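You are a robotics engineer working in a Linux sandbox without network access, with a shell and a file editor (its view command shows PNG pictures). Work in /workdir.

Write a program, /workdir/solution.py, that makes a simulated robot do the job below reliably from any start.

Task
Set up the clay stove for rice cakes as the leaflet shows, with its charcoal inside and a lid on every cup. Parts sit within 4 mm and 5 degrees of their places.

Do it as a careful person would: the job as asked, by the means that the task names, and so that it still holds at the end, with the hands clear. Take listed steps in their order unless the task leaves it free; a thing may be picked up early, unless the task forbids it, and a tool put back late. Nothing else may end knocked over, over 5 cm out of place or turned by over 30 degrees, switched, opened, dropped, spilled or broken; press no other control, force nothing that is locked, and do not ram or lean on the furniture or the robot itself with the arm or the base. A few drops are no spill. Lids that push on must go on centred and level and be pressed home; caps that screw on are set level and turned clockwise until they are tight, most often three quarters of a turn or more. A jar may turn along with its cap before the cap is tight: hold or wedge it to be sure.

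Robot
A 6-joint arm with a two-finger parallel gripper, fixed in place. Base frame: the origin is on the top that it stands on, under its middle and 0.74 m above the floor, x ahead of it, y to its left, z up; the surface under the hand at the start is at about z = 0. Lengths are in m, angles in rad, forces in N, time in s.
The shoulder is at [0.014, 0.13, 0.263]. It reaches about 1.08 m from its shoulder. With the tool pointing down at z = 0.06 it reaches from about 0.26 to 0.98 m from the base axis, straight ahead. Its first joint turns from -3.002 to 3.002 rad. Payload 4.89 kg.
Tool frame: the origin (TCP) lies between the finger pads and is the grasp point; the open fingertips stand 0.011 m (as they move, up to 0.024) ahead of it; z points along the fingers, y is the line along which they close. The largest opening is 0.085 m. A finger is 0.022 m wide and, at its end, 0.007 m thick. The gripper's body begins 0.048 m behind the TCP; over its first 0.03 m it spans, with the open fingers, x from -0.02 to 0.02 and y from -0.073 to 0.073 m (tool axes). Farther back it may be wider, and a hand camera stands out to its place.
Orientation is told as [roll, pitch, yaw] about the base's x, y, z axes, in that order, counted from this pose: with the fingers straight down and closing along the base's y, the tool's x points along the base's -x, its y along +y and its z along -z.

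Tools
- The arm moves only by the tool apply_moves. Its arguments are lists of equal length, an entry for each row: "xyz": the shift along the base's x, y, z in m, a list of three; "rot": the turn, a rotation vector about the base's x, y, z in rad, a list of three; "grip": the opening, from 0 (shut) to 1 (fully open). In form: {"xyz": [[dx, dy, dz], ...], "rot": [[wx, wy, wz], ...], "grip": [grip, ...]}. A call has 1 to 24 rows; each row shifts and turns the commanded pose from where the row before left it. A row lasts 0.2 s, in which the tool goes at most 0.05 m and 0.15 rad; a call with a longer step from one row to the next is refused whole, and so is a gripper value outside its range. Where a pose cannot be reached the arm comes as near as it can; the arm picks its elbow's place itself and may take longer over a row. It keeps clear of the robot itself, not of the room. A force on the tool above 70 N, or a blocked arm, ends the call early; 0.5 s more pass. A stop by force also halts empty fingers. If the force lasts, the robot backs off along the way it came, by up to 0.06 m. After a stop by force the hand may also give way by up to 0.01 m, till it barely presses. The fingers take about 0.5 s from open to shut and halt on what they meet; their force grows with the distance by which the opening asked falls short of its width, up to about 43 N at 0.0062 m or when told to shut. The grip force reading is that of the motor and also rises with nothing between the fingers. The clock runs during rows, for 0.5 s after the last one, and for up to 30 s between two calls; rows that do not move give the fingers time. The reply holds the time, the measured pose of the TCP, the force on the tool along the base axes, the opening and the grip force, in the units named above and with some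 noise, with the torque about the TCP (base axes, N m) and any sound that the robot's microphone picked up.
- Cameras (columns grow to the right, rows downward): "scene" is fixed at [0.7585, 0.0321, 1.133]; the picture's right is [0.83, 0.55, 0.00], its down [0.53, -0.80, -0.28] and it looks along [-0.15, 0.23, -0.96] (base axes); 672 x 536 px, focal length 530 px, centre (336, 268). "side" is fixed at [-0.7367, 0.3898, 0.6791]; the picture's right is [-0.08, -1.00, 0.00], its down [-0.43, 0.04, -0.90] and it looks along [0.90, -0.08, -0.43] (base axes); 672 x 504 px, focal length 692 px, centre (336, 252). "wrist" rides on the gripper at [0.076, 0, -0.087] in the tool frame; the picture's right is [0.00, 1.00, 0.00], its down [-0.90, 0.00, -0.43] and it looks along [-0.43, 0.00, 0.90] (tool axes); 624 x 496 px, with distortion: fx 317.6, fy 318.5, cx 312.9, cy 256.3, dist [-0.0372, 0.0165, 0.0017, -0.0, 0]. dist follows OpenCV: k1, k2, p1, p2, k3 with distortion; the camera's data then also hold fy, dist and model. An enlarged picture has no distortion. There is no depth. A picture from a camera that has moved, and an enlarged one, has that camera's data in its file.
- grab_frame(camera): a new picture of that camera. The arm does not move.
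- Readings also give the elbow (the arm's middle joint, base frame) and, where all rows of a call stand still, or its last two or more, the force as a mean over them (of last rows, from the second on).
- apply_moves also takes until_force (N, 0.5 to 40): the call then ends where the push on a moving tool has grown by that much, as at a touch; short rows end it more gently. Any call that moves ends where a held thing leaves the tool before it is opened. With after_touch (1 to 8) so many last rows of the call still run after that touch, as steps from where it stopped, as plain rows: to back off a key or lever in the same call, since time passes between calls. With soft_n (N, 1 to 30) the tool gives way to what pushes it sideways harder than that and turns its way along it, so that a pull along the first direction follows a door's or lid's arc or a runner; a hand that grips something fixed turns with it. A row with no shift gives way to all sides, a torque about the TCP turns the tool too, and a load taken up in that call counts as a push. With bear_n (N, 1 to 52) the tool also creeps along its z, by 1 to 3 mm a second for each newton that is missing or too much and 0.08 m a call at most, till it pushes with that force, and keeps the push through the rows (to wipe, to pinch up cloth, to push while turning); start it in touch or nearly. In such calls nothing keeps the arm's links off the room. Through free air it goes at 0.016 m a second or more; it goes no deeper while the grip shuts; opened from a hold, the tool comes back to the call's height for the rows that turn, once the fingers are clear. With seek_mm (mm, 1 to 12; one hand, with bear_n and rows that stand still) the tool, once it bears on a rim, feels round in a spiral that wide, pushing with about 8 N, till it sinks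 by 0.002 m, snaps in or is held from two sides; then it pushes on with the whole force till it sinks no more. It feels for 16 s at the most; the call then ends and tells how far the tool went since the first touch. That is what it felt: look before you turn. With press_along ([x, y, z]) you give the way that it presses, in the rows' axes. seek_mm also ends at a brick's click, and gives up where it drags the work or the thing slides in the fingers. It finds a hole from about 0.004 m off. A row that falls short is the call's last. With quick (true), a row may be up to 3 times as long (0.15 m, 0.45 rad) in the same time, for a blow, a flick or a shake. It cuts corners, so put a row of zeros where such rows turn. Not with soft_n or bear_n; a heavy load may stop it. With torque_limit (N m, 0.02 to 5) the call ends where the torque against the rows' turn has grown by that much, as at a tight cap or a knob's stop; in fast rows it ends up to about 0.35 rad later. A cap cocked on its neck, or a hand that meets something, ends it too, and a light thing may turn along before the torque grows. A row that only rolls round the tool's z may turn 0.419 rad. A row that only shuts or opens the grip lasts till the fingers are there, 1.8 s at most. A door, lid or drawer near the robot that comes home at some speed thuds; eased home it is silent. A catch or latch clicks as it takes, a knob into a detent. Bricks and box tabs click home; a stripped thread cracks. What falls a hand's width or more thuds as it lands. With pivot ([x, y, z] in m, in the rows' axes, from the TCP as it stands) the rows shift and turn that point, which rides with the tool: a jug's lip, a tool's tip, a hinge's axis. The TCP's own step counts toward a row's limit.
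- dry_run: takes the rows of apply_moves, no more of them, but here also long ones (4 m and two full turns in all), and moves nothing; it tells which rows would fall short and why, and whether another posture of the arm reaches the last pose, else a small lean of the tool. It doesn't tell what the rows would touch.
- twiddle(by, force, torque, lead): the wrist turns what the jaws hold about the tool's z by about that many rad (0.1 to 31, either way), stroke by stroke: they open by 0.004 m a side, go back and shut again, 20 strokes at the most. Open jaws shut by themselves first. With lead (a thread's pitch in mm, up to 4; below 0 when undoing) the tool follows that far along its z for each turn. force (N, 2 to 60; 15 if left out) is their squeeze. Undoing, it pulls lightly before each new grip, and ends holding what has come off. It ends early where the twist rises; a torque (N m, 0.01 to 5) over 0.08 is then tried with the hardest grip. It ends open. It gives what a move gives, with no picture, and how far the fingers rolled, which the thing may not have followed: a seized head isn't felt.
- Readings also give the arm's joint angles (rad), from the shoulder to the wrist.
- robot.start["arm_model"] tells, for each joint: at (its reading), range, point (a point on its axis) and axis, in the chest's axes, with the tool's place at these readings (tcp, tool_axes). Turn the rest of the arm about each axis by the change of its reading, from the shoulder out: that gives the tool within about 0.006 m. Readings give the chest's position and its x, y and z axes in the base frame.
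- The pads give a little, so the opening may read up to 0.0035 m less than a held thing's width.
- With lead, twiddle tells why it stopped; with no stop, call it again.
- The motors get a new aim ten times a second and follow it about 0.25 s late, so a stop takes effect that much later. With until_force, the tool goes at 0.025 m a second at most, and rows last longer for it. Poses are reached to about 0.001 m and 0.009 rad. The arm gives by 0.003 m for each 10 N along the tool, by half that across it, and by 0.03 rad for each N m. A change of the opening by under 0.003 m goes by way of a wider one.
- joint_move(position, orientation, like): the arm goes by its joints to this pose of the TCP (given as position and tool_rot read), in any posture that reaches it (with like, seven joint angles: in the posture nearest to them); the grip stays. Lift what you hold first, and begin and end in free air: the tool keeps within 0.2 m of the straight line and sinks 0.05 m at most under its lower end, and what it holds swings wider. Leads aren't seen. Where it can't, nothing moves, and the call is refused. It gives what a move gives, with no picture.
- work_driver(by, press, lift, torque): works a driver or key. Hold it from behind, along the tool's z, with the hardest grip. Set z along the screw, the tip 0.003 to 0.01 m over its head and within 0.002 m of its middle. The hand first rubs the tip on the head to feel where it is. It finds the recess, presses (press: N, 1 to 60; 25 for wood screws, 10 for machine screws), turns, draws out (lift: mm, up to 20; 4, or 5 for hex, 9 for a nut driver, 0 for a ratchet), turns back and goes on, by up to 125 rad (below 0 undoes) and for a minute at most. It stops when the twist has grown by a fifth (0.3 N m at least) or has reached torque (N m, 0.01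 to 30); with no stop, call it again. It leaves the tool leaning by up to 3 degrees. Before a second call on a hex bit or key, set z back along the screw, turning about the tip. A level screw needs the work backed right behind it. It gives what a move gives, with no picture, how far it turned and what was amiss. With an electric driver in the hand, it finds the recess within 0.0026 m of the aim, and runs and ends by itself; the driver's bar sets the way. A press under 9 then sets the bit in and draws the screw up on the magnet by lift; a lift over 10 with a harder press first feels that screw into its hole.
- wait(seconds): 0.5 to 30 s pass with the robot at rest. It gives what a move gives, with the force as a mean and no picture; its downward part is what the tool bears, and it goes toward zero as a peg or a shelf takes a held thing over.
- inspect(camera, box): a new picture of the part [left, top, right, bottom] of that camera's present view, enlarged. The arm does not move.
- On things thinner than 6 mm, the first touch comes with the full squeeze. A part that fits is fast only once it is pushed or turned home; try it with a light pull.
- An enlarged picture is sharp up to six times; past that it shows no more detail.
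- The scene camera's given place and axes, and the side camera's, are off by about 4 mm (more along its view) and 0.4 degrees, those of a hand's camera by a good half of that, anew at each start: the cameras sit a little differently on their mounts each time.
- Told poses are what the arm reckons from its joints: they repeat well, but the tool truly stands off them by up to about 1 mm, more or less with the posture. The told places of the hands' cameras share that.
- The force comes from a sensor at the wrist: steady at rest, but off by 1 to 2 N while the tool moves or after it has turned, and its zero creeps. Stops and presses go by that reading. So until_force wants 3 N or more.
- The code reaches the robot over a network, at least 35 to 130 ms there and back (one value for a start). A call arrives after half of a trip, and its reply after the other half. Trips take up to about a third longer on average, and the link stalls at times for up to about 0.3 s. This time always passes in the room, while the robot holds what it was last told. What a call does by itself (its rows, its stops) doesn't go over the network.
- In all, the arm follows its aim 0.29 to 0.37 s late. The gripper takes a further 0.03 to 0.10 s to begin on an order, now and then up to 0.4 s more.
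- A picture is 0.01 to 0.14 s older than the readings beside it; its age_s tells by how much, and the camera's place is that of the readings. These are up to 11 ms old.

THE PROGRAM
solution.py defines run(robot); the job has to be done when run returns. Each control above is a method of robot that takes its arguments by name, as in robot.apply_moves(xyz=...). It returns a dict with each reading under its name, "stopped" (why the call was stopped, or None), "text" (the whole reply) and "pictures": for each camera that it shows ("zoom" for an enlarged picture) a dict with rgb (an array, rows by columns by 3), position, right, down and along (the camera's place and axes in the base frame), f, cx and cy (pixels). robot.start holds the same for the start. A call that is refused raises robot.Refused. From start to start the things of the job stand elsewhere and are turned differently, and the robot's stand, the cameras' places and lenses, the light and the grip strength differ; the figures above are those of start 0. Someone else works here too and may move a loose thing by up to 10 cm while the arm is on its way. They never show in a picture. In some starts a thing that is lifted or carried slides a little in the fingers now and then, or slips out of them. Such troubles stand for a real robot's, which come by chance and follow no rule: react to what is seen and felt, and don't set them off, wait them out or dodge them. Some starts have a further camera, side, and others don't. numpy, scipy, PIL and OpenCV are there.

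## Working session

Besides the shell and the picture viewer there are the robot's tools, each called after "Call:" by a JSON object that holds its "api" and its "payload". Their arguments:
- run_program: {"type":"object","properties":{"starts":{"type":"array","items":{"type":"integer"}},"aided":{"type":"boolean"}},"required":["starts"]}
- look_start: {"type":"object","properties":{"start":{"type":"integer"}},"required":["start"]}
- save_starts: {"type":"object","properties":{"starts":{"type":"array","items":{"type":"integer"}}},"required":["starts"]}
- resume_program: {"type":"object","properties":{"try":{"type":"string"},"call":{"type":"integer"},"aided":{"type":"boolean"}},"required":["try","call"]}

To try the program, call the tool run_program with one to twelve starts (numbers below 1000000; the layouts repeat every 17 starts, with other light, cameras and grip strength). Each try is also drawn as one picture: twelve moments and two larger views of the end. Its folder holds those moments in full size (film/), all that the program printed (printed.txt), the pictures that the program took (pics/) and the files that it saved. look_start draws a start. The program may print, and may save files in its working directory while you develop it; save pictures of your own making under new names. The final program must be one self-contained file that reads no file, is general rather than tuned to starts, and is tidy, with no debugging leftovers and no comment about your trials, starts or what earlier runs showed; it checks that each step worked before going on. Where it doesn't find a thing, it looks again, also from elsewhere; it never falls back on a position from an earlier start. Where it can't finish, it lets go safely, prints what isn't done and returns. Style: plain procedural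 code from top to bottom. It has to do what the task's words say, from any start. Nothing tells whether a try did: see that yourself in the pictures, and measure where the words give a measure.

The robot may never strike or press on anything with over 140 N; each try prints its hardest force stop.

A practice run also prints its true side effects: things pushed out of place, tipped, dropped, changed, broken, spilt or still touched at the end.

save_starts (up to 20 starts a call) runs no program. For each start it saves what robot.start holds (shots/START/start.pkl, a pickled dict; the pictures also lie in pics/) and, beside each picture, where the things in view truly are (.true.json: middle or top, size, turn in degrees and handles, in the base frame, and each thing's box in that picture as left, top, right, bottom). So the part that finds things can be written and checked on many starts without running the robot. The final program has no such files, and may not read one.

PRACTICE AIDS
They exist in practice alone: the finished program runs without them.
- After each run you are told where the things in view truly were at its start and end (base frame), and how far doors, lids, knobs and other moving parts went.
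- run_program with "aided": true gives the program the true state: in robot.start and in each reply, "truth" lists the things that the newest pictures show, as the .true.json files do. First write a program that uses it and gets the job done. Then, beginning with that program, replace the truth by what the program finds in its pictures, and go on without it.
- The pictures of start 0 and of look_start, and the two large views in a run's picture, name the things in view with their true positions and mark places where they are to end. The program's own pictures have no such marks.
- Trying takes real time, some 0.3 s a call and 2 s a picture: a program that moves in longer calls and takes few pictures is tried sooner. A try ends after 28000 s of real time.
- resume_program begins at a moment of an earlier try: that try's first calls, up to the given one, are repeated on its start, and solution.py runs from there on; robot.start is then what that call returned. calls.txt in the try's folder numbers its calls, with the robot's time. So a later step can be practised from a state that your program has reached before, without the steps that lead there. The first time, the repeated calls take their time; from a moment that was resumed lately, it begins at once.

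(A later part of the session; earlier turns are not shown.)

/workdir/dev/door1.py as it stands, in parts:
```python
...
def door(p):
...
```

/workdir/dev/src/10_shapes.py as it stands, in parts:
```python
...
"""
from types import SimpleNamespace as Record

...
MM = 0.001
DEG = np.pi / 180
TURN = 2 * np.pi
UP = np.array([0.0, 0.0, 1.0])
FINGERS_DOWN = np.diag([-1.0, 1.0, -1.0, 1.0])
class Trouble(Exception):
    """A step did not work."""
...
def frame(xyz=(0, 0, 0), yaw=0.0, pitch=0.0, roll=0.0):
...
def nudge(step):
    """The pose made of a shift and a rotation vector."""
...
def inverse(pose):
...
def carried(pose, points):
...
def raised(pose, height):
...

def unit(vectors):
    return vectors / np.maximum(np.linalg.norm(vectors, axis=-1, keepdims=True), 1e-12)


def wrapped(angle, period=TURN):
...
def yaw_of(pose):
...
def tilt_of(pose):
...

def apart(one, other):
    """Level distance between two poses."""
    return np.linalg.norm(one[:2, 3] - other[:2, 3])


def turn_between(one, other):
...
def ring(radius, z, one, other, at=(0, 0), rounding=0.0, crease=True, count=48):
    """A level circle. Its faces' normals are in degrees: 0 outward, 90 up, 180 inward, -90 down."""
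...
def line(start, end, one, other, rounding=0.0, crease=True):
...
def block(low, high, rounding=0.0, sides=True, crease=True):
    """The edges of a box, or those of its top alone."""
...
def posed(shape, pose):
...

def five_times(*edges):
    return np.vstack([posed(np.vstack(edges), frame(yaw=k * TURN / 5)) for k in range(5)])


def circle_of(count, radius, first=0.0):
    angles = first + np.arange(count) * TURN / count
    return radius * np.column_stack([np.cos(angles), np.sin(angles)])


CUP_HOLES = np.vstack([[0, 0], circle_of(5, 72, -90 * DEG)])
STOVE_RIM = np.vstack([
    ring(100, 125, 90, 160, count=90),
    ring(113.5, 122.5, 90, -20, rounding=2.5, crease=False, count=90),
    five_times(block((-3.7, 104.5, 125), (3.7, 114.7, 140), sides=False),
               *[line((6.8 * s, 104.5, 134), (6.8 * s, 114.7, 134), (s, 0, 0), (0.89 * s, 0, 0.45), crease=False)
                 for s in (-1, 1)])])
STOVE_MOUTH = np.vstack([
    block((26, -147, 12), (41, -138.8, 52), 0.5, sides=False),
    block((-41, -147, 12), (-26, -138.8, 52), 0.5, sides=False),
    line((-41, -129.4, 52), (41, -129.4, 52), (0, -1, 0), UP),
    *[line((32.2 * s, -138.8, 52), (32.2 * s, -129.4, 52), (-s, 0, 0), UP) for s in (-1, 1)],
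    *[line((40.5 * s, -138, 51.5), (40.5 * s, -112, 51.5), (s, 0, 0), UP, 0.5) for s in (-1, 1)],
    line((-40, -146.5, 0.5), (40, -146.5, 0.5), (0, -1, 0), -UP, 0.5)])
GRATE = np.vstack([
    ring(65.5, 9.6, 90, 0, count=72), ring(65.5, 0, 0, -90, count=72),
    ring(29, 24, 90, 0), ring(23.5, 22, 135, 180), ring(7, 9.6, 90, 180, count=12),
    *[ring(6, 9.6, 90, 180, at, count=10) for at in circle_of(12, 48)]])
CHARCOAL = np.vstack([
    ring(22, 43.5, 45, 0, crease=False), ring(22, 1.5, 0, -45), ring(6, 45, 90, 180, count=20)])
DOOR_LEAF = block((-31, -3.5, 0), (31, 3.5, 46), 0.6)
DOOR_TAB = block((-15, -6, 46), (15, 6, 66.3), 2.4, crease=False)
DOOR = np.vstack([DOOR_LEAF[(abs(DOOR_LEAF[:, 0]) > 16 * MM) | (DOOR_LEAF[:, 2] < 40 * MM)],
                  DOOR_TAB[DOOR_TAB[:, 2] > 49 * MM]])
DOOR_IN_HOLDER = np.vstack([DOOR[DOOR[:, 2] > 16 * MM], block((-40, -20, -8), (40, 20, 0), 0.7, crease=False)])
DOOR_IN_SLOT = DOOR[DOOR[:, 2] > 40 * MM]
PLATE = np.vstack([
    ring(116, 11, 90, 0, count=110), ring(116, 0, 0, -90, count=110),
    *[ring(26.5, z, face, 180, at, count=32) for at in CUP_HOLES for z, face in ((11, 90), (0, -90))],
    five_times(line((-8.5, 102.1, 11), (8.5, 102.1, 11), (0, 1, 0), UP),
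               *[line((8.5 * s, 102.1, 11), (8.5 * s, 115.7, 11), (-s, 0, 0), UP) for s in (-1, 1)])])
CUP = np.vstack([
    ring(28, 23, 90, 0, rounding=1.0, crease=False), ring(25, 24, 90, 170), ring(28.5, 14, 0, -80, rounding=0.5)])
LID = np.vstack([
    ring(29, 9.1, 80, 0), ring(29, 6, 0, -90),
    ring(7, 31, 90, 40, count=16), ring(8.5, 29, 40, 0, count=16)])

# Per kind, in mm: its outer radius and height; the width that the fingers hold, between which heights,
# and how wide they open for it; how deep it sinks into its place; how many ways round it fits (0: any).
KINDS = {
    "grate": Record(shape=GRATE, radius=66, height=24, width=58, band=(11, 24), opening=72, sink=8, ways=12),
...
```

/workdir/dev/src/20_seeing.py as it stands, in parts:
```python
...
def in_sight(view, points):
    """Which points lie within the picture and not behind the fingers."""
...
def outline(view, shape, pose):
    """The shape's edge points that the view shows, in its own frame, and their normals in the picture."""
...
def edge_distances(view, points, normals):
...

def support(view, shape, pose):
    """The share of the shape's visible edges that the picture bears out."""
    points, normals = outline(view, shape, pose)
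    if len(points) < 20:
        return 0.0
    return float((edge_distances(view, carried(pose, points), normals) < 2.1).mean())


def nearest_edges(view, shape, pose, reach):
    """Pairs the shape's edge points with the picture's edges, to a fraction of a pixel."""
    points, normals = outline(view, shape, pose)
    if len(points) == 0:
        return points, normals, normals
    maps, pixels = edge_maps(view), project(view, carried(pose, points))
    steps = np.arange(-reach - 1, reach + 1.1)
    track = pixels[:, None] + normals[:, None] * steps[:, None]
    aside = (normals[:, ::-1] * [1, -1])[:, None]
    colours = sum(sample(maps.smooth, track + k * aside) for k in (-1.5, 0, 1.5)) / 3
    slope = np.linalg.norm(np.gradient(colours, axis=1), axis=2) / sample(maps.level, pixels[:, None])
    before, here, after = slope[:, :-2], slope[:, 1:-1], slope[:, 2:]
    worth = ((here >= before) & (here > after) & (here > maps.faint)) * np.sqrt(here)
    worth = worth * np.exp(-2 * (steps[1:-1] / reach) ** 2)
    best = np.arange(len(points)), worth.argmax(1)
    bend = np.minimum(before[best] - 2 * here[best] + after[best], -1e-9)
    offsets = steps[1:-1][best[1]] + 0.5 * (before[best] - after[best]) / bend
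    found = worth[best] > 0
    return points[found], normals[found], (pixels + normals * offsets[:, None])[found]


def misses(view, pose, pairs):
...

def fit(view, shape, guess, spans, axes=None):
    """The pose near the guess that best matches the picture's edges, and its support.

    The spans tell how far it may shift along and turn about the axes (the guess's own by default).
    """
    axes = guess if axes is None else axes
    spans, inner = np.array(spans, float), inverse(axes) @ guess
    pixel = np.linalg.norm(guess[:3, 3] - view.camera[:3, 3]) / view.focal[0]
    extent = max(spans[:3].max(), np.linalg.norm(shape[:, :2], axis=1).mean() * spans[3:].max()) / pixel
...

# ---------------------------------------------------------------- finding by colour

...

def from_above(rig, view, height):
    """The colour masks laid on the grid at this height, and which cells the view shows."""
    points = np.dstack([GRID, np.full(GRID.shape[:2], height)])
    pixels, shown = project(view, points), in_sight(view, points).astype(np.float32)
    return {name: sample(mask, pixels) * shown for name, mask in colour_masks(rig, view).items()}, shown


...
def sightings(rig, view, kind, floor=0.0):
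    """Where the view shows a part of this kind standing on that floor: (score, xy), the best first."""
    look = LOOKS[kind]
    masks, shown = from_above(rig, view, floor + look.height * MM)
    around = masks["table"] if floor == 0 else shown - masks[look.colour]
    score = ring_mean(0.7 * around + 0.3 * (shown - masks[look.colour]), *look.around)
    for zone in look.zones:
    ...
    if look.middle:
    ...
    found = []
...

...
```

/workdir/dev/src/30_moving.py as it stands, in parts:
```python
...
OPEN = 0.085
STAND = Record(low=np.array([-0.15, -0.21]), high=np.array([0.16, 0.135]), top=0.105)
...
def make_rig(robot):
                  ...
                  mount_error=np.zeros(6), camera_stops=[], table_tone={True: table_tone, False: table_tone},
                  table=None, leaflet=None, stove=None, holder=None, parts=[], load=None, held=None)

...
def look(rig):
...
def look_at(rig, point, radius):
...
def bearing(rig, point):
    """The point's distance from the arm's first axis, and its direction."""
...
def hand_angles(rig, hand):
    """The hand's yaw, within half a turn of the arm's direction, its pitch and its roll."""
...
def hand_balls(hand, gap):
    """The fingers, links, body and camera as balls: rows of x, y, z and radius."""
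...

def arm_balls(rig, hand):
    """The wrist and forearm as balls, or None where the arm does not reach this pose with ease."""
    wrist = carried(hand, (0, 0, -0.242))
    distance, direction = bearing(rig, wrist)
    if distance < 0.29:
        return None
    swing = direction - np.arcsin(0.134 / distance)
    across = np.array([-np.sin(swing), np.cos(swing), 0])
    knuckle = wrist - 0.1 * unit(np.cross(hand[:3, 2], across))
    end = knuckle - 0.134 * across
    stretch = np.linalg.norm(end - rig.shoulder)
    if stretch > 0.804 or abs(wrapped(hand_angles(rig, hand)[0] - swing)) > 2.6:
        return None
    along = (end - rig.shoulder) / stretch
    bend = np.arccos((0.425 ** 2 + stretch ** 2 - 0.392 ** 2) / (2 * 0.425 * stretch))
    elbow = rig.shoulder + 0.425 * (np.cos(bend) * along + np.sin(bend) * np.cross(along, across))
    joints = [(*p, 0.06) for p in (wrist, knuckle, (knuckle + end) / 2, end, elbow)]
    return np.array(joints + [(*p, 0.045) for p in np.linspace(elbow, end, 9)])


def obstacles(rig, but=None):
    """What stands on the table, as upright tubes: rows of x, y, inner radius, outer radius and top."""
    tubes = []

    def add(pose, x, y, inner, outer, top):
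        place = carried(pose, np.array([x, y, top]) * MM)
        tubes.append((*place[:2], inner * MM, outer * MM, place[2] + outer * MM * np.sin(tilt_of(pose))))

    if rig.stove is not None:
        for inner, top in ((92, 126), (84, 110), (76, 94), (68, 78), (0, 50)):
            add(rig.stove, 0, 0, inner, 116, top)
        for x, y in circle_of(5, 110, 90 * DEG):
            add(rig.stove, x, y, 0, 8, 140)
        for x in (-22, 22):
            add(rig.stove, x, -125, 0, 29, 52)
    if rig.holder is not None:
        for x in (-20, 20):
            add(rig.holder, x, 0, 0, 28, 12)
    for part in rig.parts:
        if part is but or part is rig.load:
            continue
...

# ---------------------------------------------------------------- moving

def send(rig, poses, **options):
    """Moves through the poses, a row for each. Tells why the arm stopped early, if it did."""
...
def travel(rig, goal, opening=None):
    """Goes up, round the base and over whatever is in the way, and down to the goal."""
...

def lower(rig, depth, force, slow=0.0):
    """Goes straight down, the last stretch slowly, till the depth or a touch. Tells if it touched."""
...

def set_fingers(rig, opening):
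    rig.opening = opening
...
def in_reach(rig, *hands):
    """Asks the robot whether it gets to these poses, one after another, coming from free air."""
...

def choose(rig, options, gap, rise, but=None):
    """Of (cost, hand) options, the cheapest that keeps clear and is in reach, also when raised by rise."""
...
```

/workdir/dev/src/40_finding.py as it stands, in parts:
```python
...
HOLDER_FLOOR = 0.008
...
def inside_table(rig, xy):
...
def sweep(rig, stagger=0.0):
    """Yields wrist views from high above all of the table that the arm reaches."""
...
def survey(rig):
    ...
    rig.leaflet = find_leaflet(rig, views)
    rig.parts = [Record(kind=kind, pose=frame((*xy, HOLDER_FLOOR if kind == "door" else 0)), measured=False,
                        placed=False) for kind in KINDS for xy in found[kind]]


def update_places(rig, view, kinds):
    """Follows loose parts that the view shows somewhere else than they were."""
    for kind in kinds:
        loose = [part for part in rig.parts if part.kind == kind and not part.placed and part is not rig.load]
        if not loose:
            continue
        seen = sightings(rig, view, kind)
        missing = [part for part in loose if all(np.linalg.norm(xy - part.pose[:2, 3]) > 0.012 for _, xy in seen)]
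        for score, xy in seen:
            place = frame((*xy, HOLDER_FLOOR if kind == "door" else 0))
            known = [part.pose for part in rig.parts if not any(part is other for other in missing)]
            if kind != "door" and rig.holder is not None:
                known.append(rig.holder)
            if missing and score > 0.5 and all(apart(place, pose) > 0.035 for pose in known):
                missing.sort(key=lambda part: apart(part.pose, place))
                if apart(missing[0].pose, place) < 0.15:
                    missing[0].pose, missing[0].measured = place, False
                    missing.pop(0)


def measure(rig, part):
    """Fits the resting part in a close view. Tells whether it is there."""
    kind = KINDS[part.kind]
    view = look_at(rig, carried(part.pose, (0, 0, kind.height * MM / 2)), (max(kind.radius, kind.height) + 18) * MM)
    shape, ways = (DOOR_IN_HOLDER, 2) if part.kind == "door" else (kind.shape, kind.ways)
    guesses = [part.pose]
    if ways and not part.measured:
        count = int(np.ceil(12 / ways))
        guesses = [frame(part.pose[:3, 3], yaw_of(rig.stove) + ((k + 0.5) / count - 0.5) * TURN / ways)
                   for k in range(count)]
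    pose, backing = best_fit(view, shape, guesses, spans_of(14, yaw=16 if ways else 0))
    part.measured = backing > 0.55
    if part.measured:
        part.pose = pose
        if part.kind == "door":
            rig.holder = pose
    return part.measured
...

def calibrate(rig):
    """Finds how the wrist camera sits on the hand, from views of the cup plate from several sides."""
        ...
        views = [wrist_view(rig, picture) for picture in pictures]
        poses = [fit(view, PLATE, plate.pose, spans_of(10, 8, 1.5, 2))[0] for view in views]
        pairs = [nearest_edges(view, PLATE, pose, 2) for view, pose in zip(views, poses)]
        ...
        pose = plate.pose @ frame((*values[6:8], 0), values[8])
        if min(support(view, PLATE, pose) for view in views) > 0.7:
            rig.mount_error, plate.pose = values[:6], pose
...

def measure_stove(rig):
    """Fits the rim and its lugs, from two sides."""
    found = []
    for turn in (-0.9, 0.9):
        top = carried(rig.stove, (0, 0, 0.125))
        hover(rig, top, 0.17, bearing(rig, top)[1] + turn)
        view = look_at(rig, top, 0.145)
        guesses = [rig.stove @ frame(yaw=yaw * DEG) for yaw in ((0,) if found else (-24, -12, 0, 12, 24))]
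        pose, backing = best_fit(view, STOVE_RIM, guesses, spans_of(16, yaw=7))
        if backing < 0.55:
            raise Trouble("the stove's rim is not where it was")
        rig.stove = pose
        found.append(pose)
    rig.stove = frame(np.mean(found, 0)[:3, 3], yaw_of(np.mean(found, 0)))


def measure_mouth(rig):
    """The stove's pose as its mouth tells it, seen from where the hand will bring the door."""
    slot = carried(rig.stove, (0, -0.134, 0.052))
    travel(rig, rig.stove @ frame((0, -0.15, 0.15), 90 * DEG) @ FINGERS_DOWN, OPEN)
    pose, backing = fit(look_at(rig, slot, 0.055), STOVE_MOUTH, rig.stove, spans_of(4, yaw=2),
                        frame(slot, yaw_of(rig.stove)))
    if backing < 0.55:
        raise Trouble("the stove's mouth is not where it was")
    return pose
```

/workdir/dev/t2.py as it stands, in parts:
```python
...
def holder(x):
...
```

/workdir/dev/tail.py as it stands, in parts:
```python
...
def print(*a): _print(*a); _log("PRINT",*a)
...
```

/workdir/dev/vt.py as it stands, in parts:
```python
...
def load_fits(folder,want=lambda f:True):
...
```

View /tmp/m.jpg

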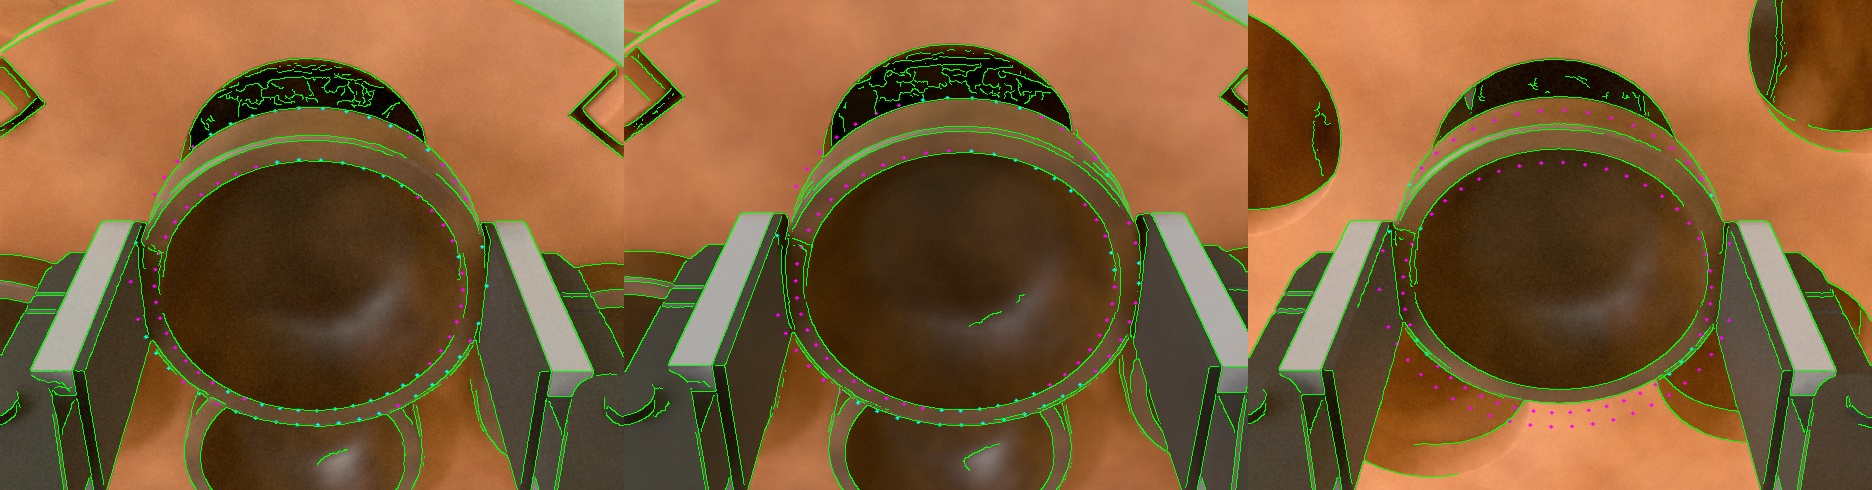

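```bash
cd /workdir/dev && cat > t6.py <<'EOF'
from vt import *
for run,call in (('010_start12',228),('010_start5',214)):
    f=load_fits('/workdir/runs/'+run,lambda f:f['call']==call)[0]; view=f['view']; shape=CUP; guess=f['guess']; spans,axes=f['a']; spans=np.array(spans); inner=inverse(axes)@guess
    pose_at=lambda s: axes@nudge(s*spans)@inner
    share=np.zeros(6)
    for reach in (10,5,3,2):
        pairs=nearest_edges(view,shape,pose_at(share),reach)
        r=least_squares(lambda s: np.append(misses(view, pose_at(s), pairs), 0.5 * s),share, loss="cauchy", f_scale=0.25 * reach, max_nfev=15)
        share=r.x; print(reach,len(pairs[0]),share,r.nfev,r.status,np.median(abs(r.fun)).round(2),support(view,shape,pose_at(share)))
    print(fit(view,shape,guess,*f['a'])[1])
EOF
python3 t6.py
```

```text
10 91 [ 0.38  0.34 -0.52  0.04 -0.02  5.2 ] 15 0 0.51 0.05555555555555555
5 46 [ 0.47  0.24 -0.5  -0.39 -0.05  1.58] 15 0 0.43 0.2826086956521739
3 47 [ 0.42  0.09 -0.37 -0.69 -0.07  0.49] 15 0 0.35 0.4945054945054945
2 45 [ 0.44  0.11 -0.33 -0.68 -0.16  0.03] 12 2 0.26 0.45652173913043476
0.45652173913043476
10 93 [ 0.01  0.46 -0.06  0.05 -0.02  3.12] 15 0 0.65 0.6736842105263158
5 94 [ 0.22  0.52 -0.3  -0.03  0.   -1.24] 15 0 0.46 0.1276595744680851
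3 22 [ 0.2   0.38 -0.13 -0.41 -0.12 -0.54] 15 0 0.19 0.5108695652173914
2 50 [ 0.16  0.39 -0.06 -0.4  -0.13 -0.03] 15 0 0.28 0.5053763440860215
0.5053763440860215
```

```bash
cd /workdir/dev && cp -r src src_v1 && python3 - <<'EOF'
def sub(p,old,new):
    s=open(p).read(); assert s.count(old)==1,(p,old,s.count(old)); open(p,'w').write(s.replace(old,new))
def between(p,a,b,new):
    s=open(p).read(); i=s.index(a); j=s.index(b,i) if b else len(s); open(p,'w').write(s[:i]+new+s[j:])
p='src/10_shapes.py'
sub(p,'''def unit(vectors):''','''def backed(hand, distance):
    """The hand drawn back along its fingers."""
    return hand @ frame((0, 0, -distance))


def unit(vectors):''')
sub(p,'''def apart(one''','''def lean_of(hand):
    return np.pi - tilt_of(hand)


def level(pose, height):
    return frame((*pose[:2, 3], height), yaw_of(pose))


def apart(one''')
between(p,"def five_times","def circle_of",'''def repeated(count, *edges):
    return np.vstack([posed(np.vstack(edges), frame(yaw=k * TURN / count)) for k in range(count)])


def flank(radius, low, high):
    """The outline of a cylinder's side."""
    faces = [(np.cos(angle * DEG), np.sin(angle * DEG), 0) for angle in (-7.5, 7.5)]
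    return repeated(24, line((radius, 0, low), (radius, 0, high), *faces, crease=False)[::2])


''')
between(p,"CUP_HOLES =",None,'''CUP_HOLES = np.vstack([[0, 0], circle_of(5, 72, -90 * DEG)])
STOVE_RIM = np.vstack([
    ring(100, 125, 90, 160, count=90),
    ring(113.5, 122.5, 90, -20, rounding=2.5, crease=False, count=90),
    repeated(5, block((-3.7, 104.5, 125), (3.7, 114.7, 140), sides=False),
             *[line((6.8 * s, 104.5, 134), (6.8 * s, 114.7, 134), (s, 0, 0), (0.89 * s, 0, 0.45), crease=False)
               for s in (-1, 1)])])
STOVE_MOUTH = np.vstack([
    block((26, -147, 12), (41, -138.8, 52), 0.5, sides=False),
    block((-41, -147, 12), (-26, -138.8, 52), 0.5, sides=False),
    line((-41, -129.4, 52), (41, -129.4, 52), (0, -1, 0), UP),
    *[line((32.2 * s, -138.8, 52), (32.2 * s, -129.4, 52), (-s, 0, 0), UP) for s in (-1, 1)],
    *[line((40.5 * s, -138, 51.5), (40.5 * s, -112, 51.5), (s, 0, 0), UP, 0.5) for s in (-1, 1)],
    line((-40, -146.5, 0.5), (40, -146.5, 0.5), (0, -1, 0), -UP, 0.5)])
GRATE = np.vstack([
    ring(65.5, 9.6, 90, 0, count=72), ring(65.5, 0, 0, -90, count=72),
    ring(29, 24, 90, 0), ring(23.5, 22, 135, 180), ring(7, 9.6, 90, 180, count=12),
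    *[ring(6, 9.6, 90, 180, at, count=10) for at in circle_of(12, 48)]])
CHARCOAL = np.vstack([
    ring(22, 43.5, 45, 0, crease=False), ring(22, 1.5, 0, -45, crease=False), flank(22, 2, 43),
    ring(20.5, 45, 90, 45, crease=False), ring(20.5, 0, -45, -90, crease=False),
    ring(6, 45, 90, 90, count=20), ring(6, 0, -90, -90, count=20)])
DOOR_LEAF = block((-31, -3.5, 0), (31, 3.5, 46), 0.6)
DOOR_TAB = block((-15, -6, 46), (15, 6, 66.3), 2.4, crease=False)
DOOR = np.vstack([DOOR_LEAF[(abs(DOOR_LEAF[:, 0]) > 16 * MM) | (DOOR_LEAF[:, 2] < 40 * MM)],
                  DOOR_TAB[DOOR_TAB[:, 2] > 49 * MM]])
DOOR_IN_HOLDER = np.vstack([DOOR[DOOR[:, 2] > 16 * MM], block((-40, -20, -8), (40, 20, 0), 0.7, crease=False)])
DOOR_IN_SLOT = DOOR[DOOR[:, 2] > 40 * MM]
PLATE_RIM = np.vstack([
    ring(116, 11, 90, 0, count=110), ring(116, 0, 0, -90, count=110),
    repeated(5, line((-8.5, 102.1, 11), (8.5, 102.1, 11), (0, 1, 0), UP),
             *[line((8.5 * s, 102.1, 11), (8.5 * s, 115.7, 11), (-s, 0, 0), UP) for s in (-1, 1)])])
PLATE = np.vstack([
    PLATE_RIM, *[ring(26.5, z, face, 180, at, count=32) for at in CUP_HOLES for z, face in ((11, 90), (0, -90))]])
STOVE_COVERED = posed(PLATE_RIM, frame((0, 0, 0.125)))
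CUP = np.vstack([
    ring(28, 23, 90, 0, rounding=1.0, crease=False), ring(25, 24, 90, 90), ring(28.5, 14, 0, -80, rounding=0.5),
    flank(29, 15, 23), ring(15, 0, -90, -90, count=24)])
LID = np.vstack([
    ring(29, 9.1, 80, 0, crease=False), ring(29, 6, 0, -90, crease=False), ring(23, 0, -90, -90),
    ring(7, 31, 90, 90, count=16), ring(8.5, 29, 40, 0, crease=False, count=16)])

# Per kind, in mm: its outer radius and height; the width that the fingers hold, how wide they open for it,
# and between which heights they hold; the width and height at which they hold it when it has fallen over;
# how deep it sinks into its place, and how far the hand may lean there (degrees); how many ways round it
# fits (0: any), and whether it is the same upside down.
KINDS = {
    "grate": Record(shape=GRATE, radius=66, height=24, width=58, opening=72, band=(11, 24), fallen=None,
                    sink=8, lean=19, ways=12, reversible=False),
    "charcoal": Record(shape=CHARCOAL, radius=22, height=45, width=44, opening=60, band=(20, 44), fallen=(44, 22.5),
                       sink=15, lean=19, ways=0, reversible=True),
    "door": Record(shape=DOOR, radius=32, height=66, width=30, opening=44, band=(48, 66), fallen=(30, 58),
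                   sink=40, lean=50, ways=2, reversible=False),
    "plate": Record(shape=PLATE, radius=116, height=11, width=23, opening=42, band=(1.3, 11), fallen=None,
                    sink=15, lean=19, ways=5, reversible=True),
    "cup": Record(shape=CUP, radius=29, height=24, width=58, opening=69, band=(15, 24), fallen=(58, 19),
                  sink=14, lean=34, ways=0, reversible=False),
    "lid": Record(shape=LID, radius=29, height=31, width=17, opening=34, band=(15.5, 31), fallen=(58, 7.5),
                  sink=6, lean=40, ways=0, reversible=False),
}


def middle_of(part, pose=None):
    return carried(part.pose if pose is None else pose, (0, 0, KINDS[part.kind].height * MM / 2))


def points_of(part, pose=None):
    return carried(part.pose if pose is None else pose, KINDS[part.kind].shape[:, :3])


def flipped(part, pose):
    return pose @ frame((0, 0, KINDS[part.kind].height * MM), pitch=np.pi)


def standing(part):
    """Whether the part is upright on the table, or in its holder."""
    return tilt_of(part.pose) < 0.1 * DEG and part.pose[2, 3] < 0.01
''')

p='src/20_seeing.py'
between(p,"def support(","def nearest_edges",'''def support(views, shape, pose):
    """The share of the shape's visible edges that the pictures bear out."""
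    outlines = [(view, *outline(view, shape, pose)) for view in views]
    distances = np.concatenate([edge_distances(view, carried(pose, points), normals)
                                for view, points, normals in outlines])
    return float((distances < 2.1).sum() / max(len(distances), 40 * len(views)))


def likeness(views, shape, poses, blur, count):
    """A rough score for each of many like poses, from that many edge points and within the blur."""
    scores = np.zeros(len(poses))
    for view in views:
        points, normals = outline(view, shape, poses[0])
        if len(points) >= 20:
            few = slice(None, None, 1 + len(points) // count)
            places = points[few] @ poses[:, :3, :3].transpose(0, 2, 1) + poses[:, None, :3, 3]
            pixels = max(1.5, blur * view.focal[0] / np.linalg.norm(poses[0, :3, 3] - view.camera[:3, 3]))
            scores += (1 / (1 + (edge_distances(view, places, normals[few]) / pixels) ** 2)).mean(1)
    return scores / len(views)


''')
between(p,"def fit(view","# ---------------------------------------------------------------- finding by colour",'''def fit(views, shape, guess, spans, axes=None):
    """The pose near the guess that best matches the pictures' edges, and its support.

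    The spans tell how far it may shift along and turn about the axes (the guess's own by default).
    """
    axes = guess if axes is None else axes
    spans, inner = np.array(spans, float), inverse(axes) @ guess
    extent = max(spans[:3].max(), np.linalg.norm(shape[:, :2], axis=1).mean() * spans[3:].max())
    dice = np.random.default_rng(0)

    def pose_at(share):
        return axes @ nudge(share * spans) @ inner

    def searched(blur):
        trials = np.vstack([np.zeros(6), dice.uniform(-1, 1, (1200, 6))])
        for scatter in (0.15, 0.07, 0.03, 0.015, 0.0):
            steps = np.tile(np.eye(4), (len(trials), 1, 1))
            steps[:, :3, :3] = Rotation.from_rotvec(trials[:, 3:] * spans[3:]).as_matrix()
            steps[:, :3, 3] = trials[:, :3] * spans[:3]
            scores = likeness(views, shape, axes @ steps @ inner, blur, 260 // len(views))
            best = trials[np.argsort(0.005 * (trials ** 2).sum(1) - scores)[:15]]
            trials = np.vstack([best, np.repeat(best, 35, 0) + scatter * dice.normal(size=(525, 6))])
            blur /= 1.8
        return trials[0]

    def all_misses(share, pairs):
        pose = pose_at(share)
        return np.concatenate([misses(view, pose, found) for view, found in zip(views, pairs)] + [0.5 * share])

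    def polished(share, reaches):
        for reach in reaches:
            pairs = [nearest_edges(view, shape, pose_at(share), reach) for view in views]
            share = least_squares(all_misses, share, args=(pairs,), loss="cauchy", f_scale=0.25 * reach, max_nfev=15).x
        return pose_at(share), support(views, shape, pose_at(share))

    found = [polished(np.zeros(6), (10, 5, 3, 2))]
    for fineness in (10, 4, 7):
        found.append(polished(searched(extent / fineness), (4, 3, 2)))
        if best_of(found)[1] > 0.75:
            break
    return best_of(found)


def best_of(fits):
    return max(fits, key=lambda found: found[1])


def spans_of(sideways, up=0.0, tilt=0.0, yaw=0.0):
    """Spans for fit, from mm and degrees."""
    return sideways * MM, sideways * MM, up * MM, tilt * DEG, tilt * DEG, yaw * DEG


def fits_anyhow(views, part, spot, reach):
    """Fits of the part lying in any way, within reach of a spot on the surface under it."""
    kind, dice = KINDS[part.kind], np.random.default_rng(0)
    turns = [frame(yaw=yaw * DEG, roll=roll * DEG) for roll in (0, 90, 180) for yaw in range(0, 360, 10)]
    turns += [nudge(np.append(np.zeros(3), turn)) for turn in Rotation.from_quat(dice.normal(size=(700, 4))).as_rotvec()]
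    size, rated = max(kind.radius, kind.height / 2) * MM, []
    for turn in turns:
        rest = frame(spot - np.append(middle_of(part, turn)[:2], points_of(part, turn)[:, 2].min())) @ turn
        poses = np.tile(rest, (300, 1, 1))
        poses[1:, :2, 3] += dice.uniform(-reach, reach, (299, 2))
        poses[150:, 2, 3] += dice.uniform(0, 0.025, 150)
        poses = poses[np.argsort(-likeness(views, kind.shape, poses, size / 6, 45))[:4]].repeat(30, 0)
        poses[1:, :3, 3] += dice.normal(size=(119, 3)) * reach / 12
        scores = likeness(views, kind.shape, poses, size / 12, 90)
        rated.append((scores.max(), poses[scores.argmax()]))
    spans = spans_of(0.25 * size / MM, 0.25 * size / MM, 15, 15 if kind.ways else 0)
    return [fit(views, kind.shape, pose, spans, pose @ frame((0, 0, kind.height * MM / 2)))
            for _, pose in sorted(rated, key=lambda option: -option[0])[:14]]


''')

p='src/30_moving.py'
sub(p,"parts=[], load=None, held=None)","parts=[], load=None, held=None, grip=None)")
between(p,"def arm_balls","# ---------------------------------------------------------------- moving",'''def arm_balls(rig, hand):
    """The wrist and forearm as balls, the wrist's four first, and whether the arm reaches this pose with ease."""
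    wrist = carried(hand, (0, 0, -0.242))
    distance, direction = bearing(rig, wrist)
    swing = direction - np.arcsin(min(0.134 / distance, 1))
    across = np.array([-np.sin(swing), np.cos(swing), 0])
    knuckle = wrist - 0.1 * unit(np.cross(hand[:3, 2], across))
    end = knuckle - 0.134 * across
    stretch = np.linalg.norm(end - rig.shoulder)
    along = (end - rig.shoulder) / stretch
    bend = np.arccos(min((0.425 ** 2 + stretch ** 2 - 0.392 ** 2) / (2 * 0.425 * stretch), 1))
    elbow = rig.shoulder + 0.425 * (np.cos(bend) * along + np.sin(bend) * np.cross(along, across))
    joints = [(*p, 0.06) for p in (wrist, knuckle, (knuckle + end) / 2, end, elbow)]
    easy = distance > 0.29 and stretch < 0.804 and abs(wrapped(hand_angles(rig, hand)[0] - swing)) < 2.6
    return np.array(joints + [(*p, 0.045) for p in np.linspace(elbow, end, 9)]), easy


def obstacles(rig, but=None):
    """What stands on the table, as upright tubes: rows of x, y, inner and outer radius, bottom and top."""
    tubes = []

    def add(pose, x, y, *sizes):
        tubes.append((*carried(pose, (x * MM, y * MM, 0))[:2], *np.array(sizes) * MM))

    if rig.stove is not None:
        for sizes in ((92, 116, 110, 126), (84, 113, 94, 110), (76, 109, 78, 94), (68, 105, 50, 78), (0, 98, 0, 50)):
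            add(rig.stove, 0, 0, *sizes)
        for x, y in circle_of(5, 110, 90 * DEG):
            add(rig.stove, x, y, 0, 8, 110, 140)
        for x, y in ((x, y) for x in (-28, 0, 28) for y in (-108, -134)):
            add(rig.stove, x, y, 0, 19, 0, 52)
    if rig.holder is not None:
        for x in (-26, 0, 26):
            add(rig.holder, x, 0, 0, 24, 0, 8)
            add(rig.holder, x, 0, 0, 15, 0, 20)
    for part in rig.parts:
        if part is not but and part is not rig.load:
            points = points_of(part)
            knob = (KINDS[part.kind].shape[:, 2] > 0.015) & (part.kind == "lid")
            for group in (group for group in (points[knob], points[~knob]) if len(group)):
                middle = (group.min(0) + group.max(0))[:2] / 2
                radius = np.linalg.norm(group[:, :2] - middle, axis=1).max()
                tubes.append((*middle, 0, radius, points[:, 2].min(), group[:, 2].max()))
    return np.array(tubes).reshape(-1, 6)


def surroundings(rig, balls, tubes):
    """For each ball and each obstacle: how far beside it the ball is, and how far above its top."""
    distance = np.linalg.norm(balls[:, None, :2] - tubes[:, :2], axis=2)
    beside = [np.maximum(distance - tubes[:, 3], tubes[:, 2] - distance),
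              np.maximum(STAND.low - balls[:, :2], balls[:, :2] - STAND.high).max(1)]
    above = [balls[:, 2:3] - tubes[:, 5], balls[:, 2] - STAND.top]
    if rig.leaflet is not None:
        x, y, z = carried(inverse(rig.leaflet), balls[:, :3]).T
        beside.append(np.maximum(abs(x) - 0.213, -y))
        above.append(z - np.clip(1.7 * y + balls[:, 3], 0, 0.26))
    return np.column_stack(beside) - balls[:, 3:], np.column_stack(above) - balls[:, 3:]


def clearance(rig, balls, tubes, from_above=True):
    """The least room around the balls. Unless they come from above, the room under overhangs counts too."""
    room = np.maximum(*surroundings(rig, balls, tubes))
    if not from_above:
        room[:, :len(tubes)] = np.maximum(room[:, :len(tubes)], tubes[:, 4] - balls[:, 2:3] - balls[:, 3:])
    return room.min()


def as_balls(points):
    return np.column_stack([points, np.zeros(len(points))])


def safe_height(rig, hand, tubes):
    """The lowest height of the TCP at which the wrist, the hand and its load pass over everything here."""
    balls = np.vstack([hand_balls(hand, max(rig.opening, rig.reading["finger_gap"])), arm_balls(rig, hand)[0][:4]])
    if rig.load:
        points = points_of(rig.load, hand @ rig.held)
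        points[:, 2] = points[:, 2].min()
        balls = np.vstack([balls, as_balls(points[::4])])
    beside, above = surroundings(rig, balls, tubes)
    loose = max([KINDS[part.kind].height * MM for part in rig.parts if not part.placed and part is not rig.load],
                default=0)
    return hand[2, 3] + 0.016 - min(above[beside < 0.02].min(initial=1), (balls[:, 2] - balls[:, 3]).min() - loose)


''')
between(p,"def lower(","def set_fingers",'''def feel(rig, goal, force, slow=0.0):
    """Goes gently in a line to the goal, the last stretch slowly, or till it touches. Tells if it touched."""
    start, shift = rig.aim, goal[:3, 3] - rig.aim[:3, 3]
    length = np.linalg.norm(shift)
    brisk = max(length - slow, 0)
    steps = np.append(np.linspace(0, brisk, 1 + int(np.ceil(brisk / 0.004)))[1:],
                      np.linspace(brisk, length, 1 + int(np.ceil((length - brisk) / 0.0012)))[1:])
    touched = send(rig, [frame(step * unit(shift)) @ start for step in steps], until_force=force) is not None
    if rig.load and not holding(rig):
        raise Trouble(f"the {rig.load.kind} has slipped out")
    rig.aim = frame(unit(shift) * (unit(shift) @ (rig.aim - start)[:3, 3])) @ start
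    return touched


def holding(rig):
    return abs(rig.reading["finger_gap"] + MM - rig.grip.width) < 0.0045


''')
between(p,"def choose(",None,'''def choose(rig, options, gap, before, but=None):
    """Of (cost, hand) options, the cheapest that keeps clear and is in reach, coming from before(hand)."""
    tubes, rated = obstacles(rig, but), []
    for cost, hand in sorted(options, key=lambda option: option[0]):
        if len(rated) >= 30 and cost > sorted(r[0] for r in rated)[29]:
            break
        balls = hand_balls(hand, gap)
        arm, easy = arm_balls(rig, hand)
        if balls[:, 2].min() < MM or not easy:
            continue
        bulk = np.vstack([balls[16:], arm])
        room = min(clearance(rig, balls, tubes, from_above=False), clearance(rig, arm, tubes),
                   clearance(rig, hand_balls((hand + before(hand)) / 2, gap), tubes, from_above=False),
                   clearance(rig, hand_balls(before(hand), gap), tubes), (bulk[:, 2] - bulk[:, 3]).min())
        if room > MM and all(arm_balls(rig, pose)[1] for pose in (before(hand), raised(hand, 0.06))):
            rated.append((cost + (max(0, 0.014 - room) / 0.007) ** 2, hand))
    for _, hand in sorted(rated, key=lambda option: option[0])[:30]:
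        if in_reach(rig, before(hand), hand, raised(hand, 0.06)):
            return hand
    raise Trouble("no clear pose of the hand is in reach")


def hover(rig, point, height, turn=0.0):
    """Brings the wrist camera to look at the point past the stove, with the TCP about that high above it.

    The turn is that of the hand from the arm's direction.
    """
    yaw, tubes, options = bearing(rig, point)[1] + turn, obstacles(rig), []
    for extra, lean, rise in product(range(-180, 180, 30), (0, 12, -12, 24, -24, 36, -36), (0, 0.08, 0.16)):
        hand = frame(point, yaw + extra * DEG, lean * DEG) @ frame((0.01, 0, height + rise)) @ FINGERS_DOWN
        sight = point + np.outer(np.arange(0.07, 0.2, 0.01), unit((hand @ rig.mount)[:3, 3] - point))
        hidden = max(0, 0.02 - clearance(rig, as_balls(sight), tubes, from_above=False))
        options.append((abs(extra) / 60 + abs(lean) / 20 + 12 * rise + 200 * hidden, hand))
    travel(rig, choose(rig, options, OPEN, lambda hand: hand), OPEN)
''')
sub('src/10_shapes.py',"from types import","from itertools import product\nfrom types import")
sub('src/20_seeing.py',"def from_above(","def laid_flat(")
sub('src/20_seeing.py',"= from_above(","= laid_flat(")
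s=open('src/40_finding.py').read().replace("from_above(rig","laid_flat(rig"); open('src/40_finding.py','w').write(s)

p='src/40_finding.py'
between(p,"    rig.parts = [Record(kind=kind","def calibrate",'''    rig.parts = [Record(kind=kind, pose=frame((*xy, HOLDER_FLOOR if kind == "door" else 0)), measured=False,
                        in_holder=kind == "door", placed=False) for kind in KINDS for xy in found[kind]]


def update_places(rig, view):
    """Follows standing parts that the view shows somewhere else than they were."""
    for kind in KINDS:
        loose = [part for part in rig.parts if part.kind == kind and standing(part) and part is not rig.load]
        if not loose:
            continue
        seen = sightings(rig, view, kind)
        near = 0.025 if kind in ("door", "charcoal") else 0.012
        missing = [part for part in loose if all(np.linalg.norm(xy - part.pose[:2, 3]) > near for _, xy in seen)]
        for score, xy in seen:
            known = [middle_of(part)[:2] for part in rig.parts if not any(part is other for other in missing)]
            if rig.holder is not None and not loose[0].in_holder:
                known.append(rig.holder[:2, 3])
            nearby = [part for part in missing if np.linalg.norm(xy - part.pose[:2, 3]) < 0.15]
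            if nearby and score > 0.5 and all(np.linalg.norm(xy - other) > 0.035 for other in known):
                moved = min(nearby, key=lambda part: np.linalg.norm(xy - part.pose[:2, 3])
                            - 0.1 * in_sight(view, middle_of(part)))
                moved.pose, moved.measured = frame((*xy, moved.pose[2, 3])), False
                missing = [part for part in missing if part is not moved]


def size_of(part):
    kind = KINDS[part.kind]
    return max(kind.radius, 0.75 * kind.height) * MM


def measure(rig, part):
    """Fits the resting part in a close view. Tells whether it is there."""
    kind = KINDS[part.kind]
    views = [look_at(rig, middle_of(part), size_of(part) + 0.02)]
    shape = DOOR_IN_HOLDER if part.in_holder else kind.shape
    if standing(part):
        guesses = [part.pose]
        if kind.ways and not part.measured:
            count = int(np.ceil(12 / kind.ways))
            guesses = [part.pose @ frame(yaw=k * TURN / kind.ways / count) for k in range(count)]
        spans = spans_of(14, 2, 0, 16 if kind.ways else 0)
        pose, backing = best_of([fit(views, shape, guess, spans) for guess in guesses])
        backing *= abs(pose[2, 3] - part.pose[2, 3]) < (0.003 if rig.mount_error.any() else 0.015)
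        pose = level(pose, part.pose[2, 3])
    else:
        pose, backing = fit(views, shape, part.pose, spans_of(3, 3, 5, 5 if kind.ways else 0))
    part.measured = backing > (0.6 if standing(part) else 0.5)
    if part.measured:
        part.pose = pose
        if part.in_holder:
            rig.holder = pose
    return part.measured


def look_height(part):
    return max(0.075, 1.75 * size_of(part))


def examine(rig, part, spot, reach):
    """Looks at a spot from three sides. Tells whether the part lies there, in whatever way."""
    kind, views = KINDS[part.kind], []
    middle = spot + 0.4 * size_of(part) * UP
    for turn in (-1.3, 0, 1.3):
        hover(rig, middle, look_height(part) + reach, turn)
        views.append(look_at(rig, middle, size_of(part) + reach + 0.01))
    others = [middle_of(other) for other in rig.parts if other is not part and other.kind == part.kind]
    fits = [(pose, backing) for pose, backing in fits_anyhow(views, part, spot, reach)
            if backing > 0.55 and points_of(part, pose)[:, 2].min() > -0.003
            and all(np.linalg.norm(middle_of(part, pose) - other) > 0.008 for other in others)]
    if not fits:
        return False
    pose = best_of(fits)[0]
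    if kind.reversible and pose[2, 2] < 0:
        pose = flipped(part, pose)
    if tilt_of(pose) < 2.5 * DEG and pose[2, 3] < 0.002:
        pose = level(pose, 0)
    part.pose, part.measured, part.in_holder = pose, True, False
    return True


def stove_floor(rig):
    """The height at which something comes to rest in or on the stove."""
    return max([points_of(part)[:, 2].min() + 0.008 for part in rig.parts
                if part.placed and part.kind in ("grate", "plate")], default=0.048)


def likely_spots(rig, part):
    """Yields spots where a lost part may lie, each with its reach: near its last place, then everywhere."""
    last, size = middle_of(part), size_of(part)

    def views():
        for turn in (0, 1.5, -1.5):
            hover(rig, last * [1, 1, 0], 0.32, turn)
            yield look(rig)

    def shown_in(view):
        update_places(rig, view)
        spots = []
        for floor in (0, stove_floor(rig), STAND.top):
            for score, xy in sightings(rig, view, part.kind, floor):
                spot, out = np.append(xy, floor), np.linalg.norm(xy - rig.stove[:2, 3])
                on_stand = ((xy > STAND.low) & (xy < STAND.high)).all()
                borne = {0: out > 0.09 and inside_table(rig, xy) > -0.03, STAND.top: on_stand}.get(floor, out < 0.125)
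                known = any(np.linalg.norm((middle_of(other) - spot) * [1, 1, 0.2]) < 0.013
                            for other in rig.parts if other is not part and other.kind == part.kind)
                if borne and not known:
                    spots.append((np.linalg.norm(xy - last[:2]) - 0.4 * score, spot))
        return [(spot, max(0.03, 0.4 * size)) for _, spot in sorted(spots, key=lambda option: option[0])]

    for view in views():
        yield from shown_in(view)[:3]
    if np.linalg.norm(last[:2] - rig.stove[:2, 3]) < 0.18 + size:
        yield np.append(rig.stove[:2, 3], 0.12 if part.kind == "plate" else stove_floor(rig)), 0.07
    yield last * [1, 1, 0], 0.07
    for view in sweep(rig, 0.3):
        yield from shown_in(view)


def search(rig, part):
    """Looks for a part that is not where or how it was thought to be."""
    tried = []
    for spot, reach in likely_spots(rig, part):
        if all(np.linalg.norm(spot - other) + reach > wide + 0.015 for other, wide in tried):
            tried.append((spot, reach))
            if bearing(rig, spot)[0] < 1.05 and examine(rig, part, spot, reach):
                return
    raise Trouble(f"the {part.kind} is not to be found")


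def locate(rig, part):
    """Goes over the part and measures it."""
    for _ in range(2):
        aimed = part.pose
        hover(rig, middle_of(part), look_height(part))
        update_places(rig, look(rig))
        if apart(aimed, part.pose) < 0.04:
            break
    if not measure(rig, part):
        search(rig, part)


''')
sub(p,"fit(view, PLATE, plate.pose","fit([view], PLATE, plate.pose")
sub(p,"support(view, PLATE, pose)","support([view], PLATE, pose)")
between(p,"def measure_stove",None,'''def measure_stove(rig):
    """Fits the stove's top from two sides. If it has been moved, what is on it has gone along."""
    covered = any(part.placed and part.kind == "plate" for part in rig.parts)
    before = rig.stove
    for _ in range(3):
        top, views = carried(rig.stove, (0, 0, 0.125)), []
        for turn in (-0.9, 0.9):
            hover(rig, top, 0.17, turn)
            views.append(look_at(rig, top, 0.145))
        pose, backing = best_of([fit(views, STOVE_COVERED if covered else STOVE_RIM, rig.stove @ frame(yaw=yaw * DEG),
                                     spans_of(16, 1, 0, 8)) for yaw in (0, -14, 14, -28, 28)])
        if backing > 0.5:
            rig.stove = level(pose, 0)
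            if apart(rig.stove, before) > 0.002 or np.linalg.norm(turn_between(rig.stove, before)) > 1.5 * DEG:
                for part in (part for part in rig.parts if part.placed):
                    part.pose = rig.stove @ inverse(before) @ part.pose
            return
        hover(rig, top, 0.28)
        view = look(rig)
        for _, xy in sightings(rig, view, "stove")[:1]:
            rig.stove = frame((*xy, 0), yaw_of(rig.stove))
    raise Trouble("the stove's top is not to be made out")


def measure_mouth(rig):
    """The stove's pose as its mouth tells it, seen from where the hand will bring the door."""
    slot = carried(rig.stove, (0, -0.134, 0.052))
    travel(rig, rig.stove @ frame((0, -0.15, 0.15), 90 * DEG) @ FINGERS_DOWN, OPEN)
    pose, backing = fit([look_at(rig, slot, 0.055)], STOVE_MOUTH, rig.stove, spans_of(4, yaw=2),
                        frame(slot, yaw_of(rig.stove)))
    if backing < 0.55:
        raise Trouble("the stove's mouth is not where it was")
    return pose
''')
EOF
grep -h measure_mouth ../runs/0{09,10}*/log.txt | sed 's/.*s=/s=/' | cut -c1-90
```

```text
s=0.98 [524.9, 309.6, 0.0] yaw 1.4 tilt 0.0 d=[-0.6, 0.1, 0.0]
s=0.88 [544.6, 276.8, 0.0] yaw -3.6 tilt 0.0 d=[0.8, 0.0, 0.0]
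s=0.99 [523.6, 364.6, 0.0] yaw 0.5 tilt 0.0 d=[-0.5, 0.1, 0.0]
s=0.94 [531.4, 347.9, 0.0] yaw -2.1 tilt 0.0 d=[-0.5, 0.1, 0.0]
s=0.98 [518.0, 345.1, 0.0] yaw 0.6 tilt 0.0 d=[-0.3, -0.0, 0.0]
s=0.99 [541.1, 301.7, 0.0] yaw -3.4 tilt 0.0 d=[-0.4, -0.1, 0.0]
s=0.98 [533.5, 304.2, 0.0] yaw 2.1 tilt 0.0 d=[-0.1, 0.3, 0.0]
s=0.97 [539.4, 335.2, 0.0] yaw -1.1 tilt 0.0 d=[-0.5, -0.3, 0.0]
s=0.97 [542.0, 294.9, 0.0] yaw 0.3 tilt 0.0 d=[1.1, -0.2, 0.0]
s=0.97 [532.5, 334.8, 0.0] yaw 0.2 tilt 0.0 d=[-0.3, 0.4, 0.0]
s=0.87 [541.6, 311.3, 0.0] yaw 3.0 tilt 0.0 d=[0.2, -0.0, 0.0]
s=0.92 [536.9, 362.6, 0.0] yaw 4.7 tilt 0.0 d=[0.8, 0.4, 0.0]
s=0.95 [527.4, 297.5, 0.0] yaw 4.2 tilt 0.0 d=[-0.7, 0.1, 0.0]
s=0.95 [526.9, 353.7, 0.0] yaw 2.0 tilt 0.0 d=[-0.4, 0.1, 0.0]
s=0.97 [526.6, 309.3, 0.0] yaw 0.9 tilt 0.0 d=[0.7, -0.1, 0.0]
s=0.94 [532.2, 339.5, 0.0] yaw 2.4 tilt 0.0 d=[-0.6, 0.2, 0.0]
s=0.94 [536.1, 268.4, 0.0] yaw 0.0 tilt 0.0 d=[0.2, 0.1, 0.0]
s=0.92 [519.1, 349.2, 0.0] yaw 2.3 tilt 0.0 d=[-0.5, 0.0, 0.0]
```

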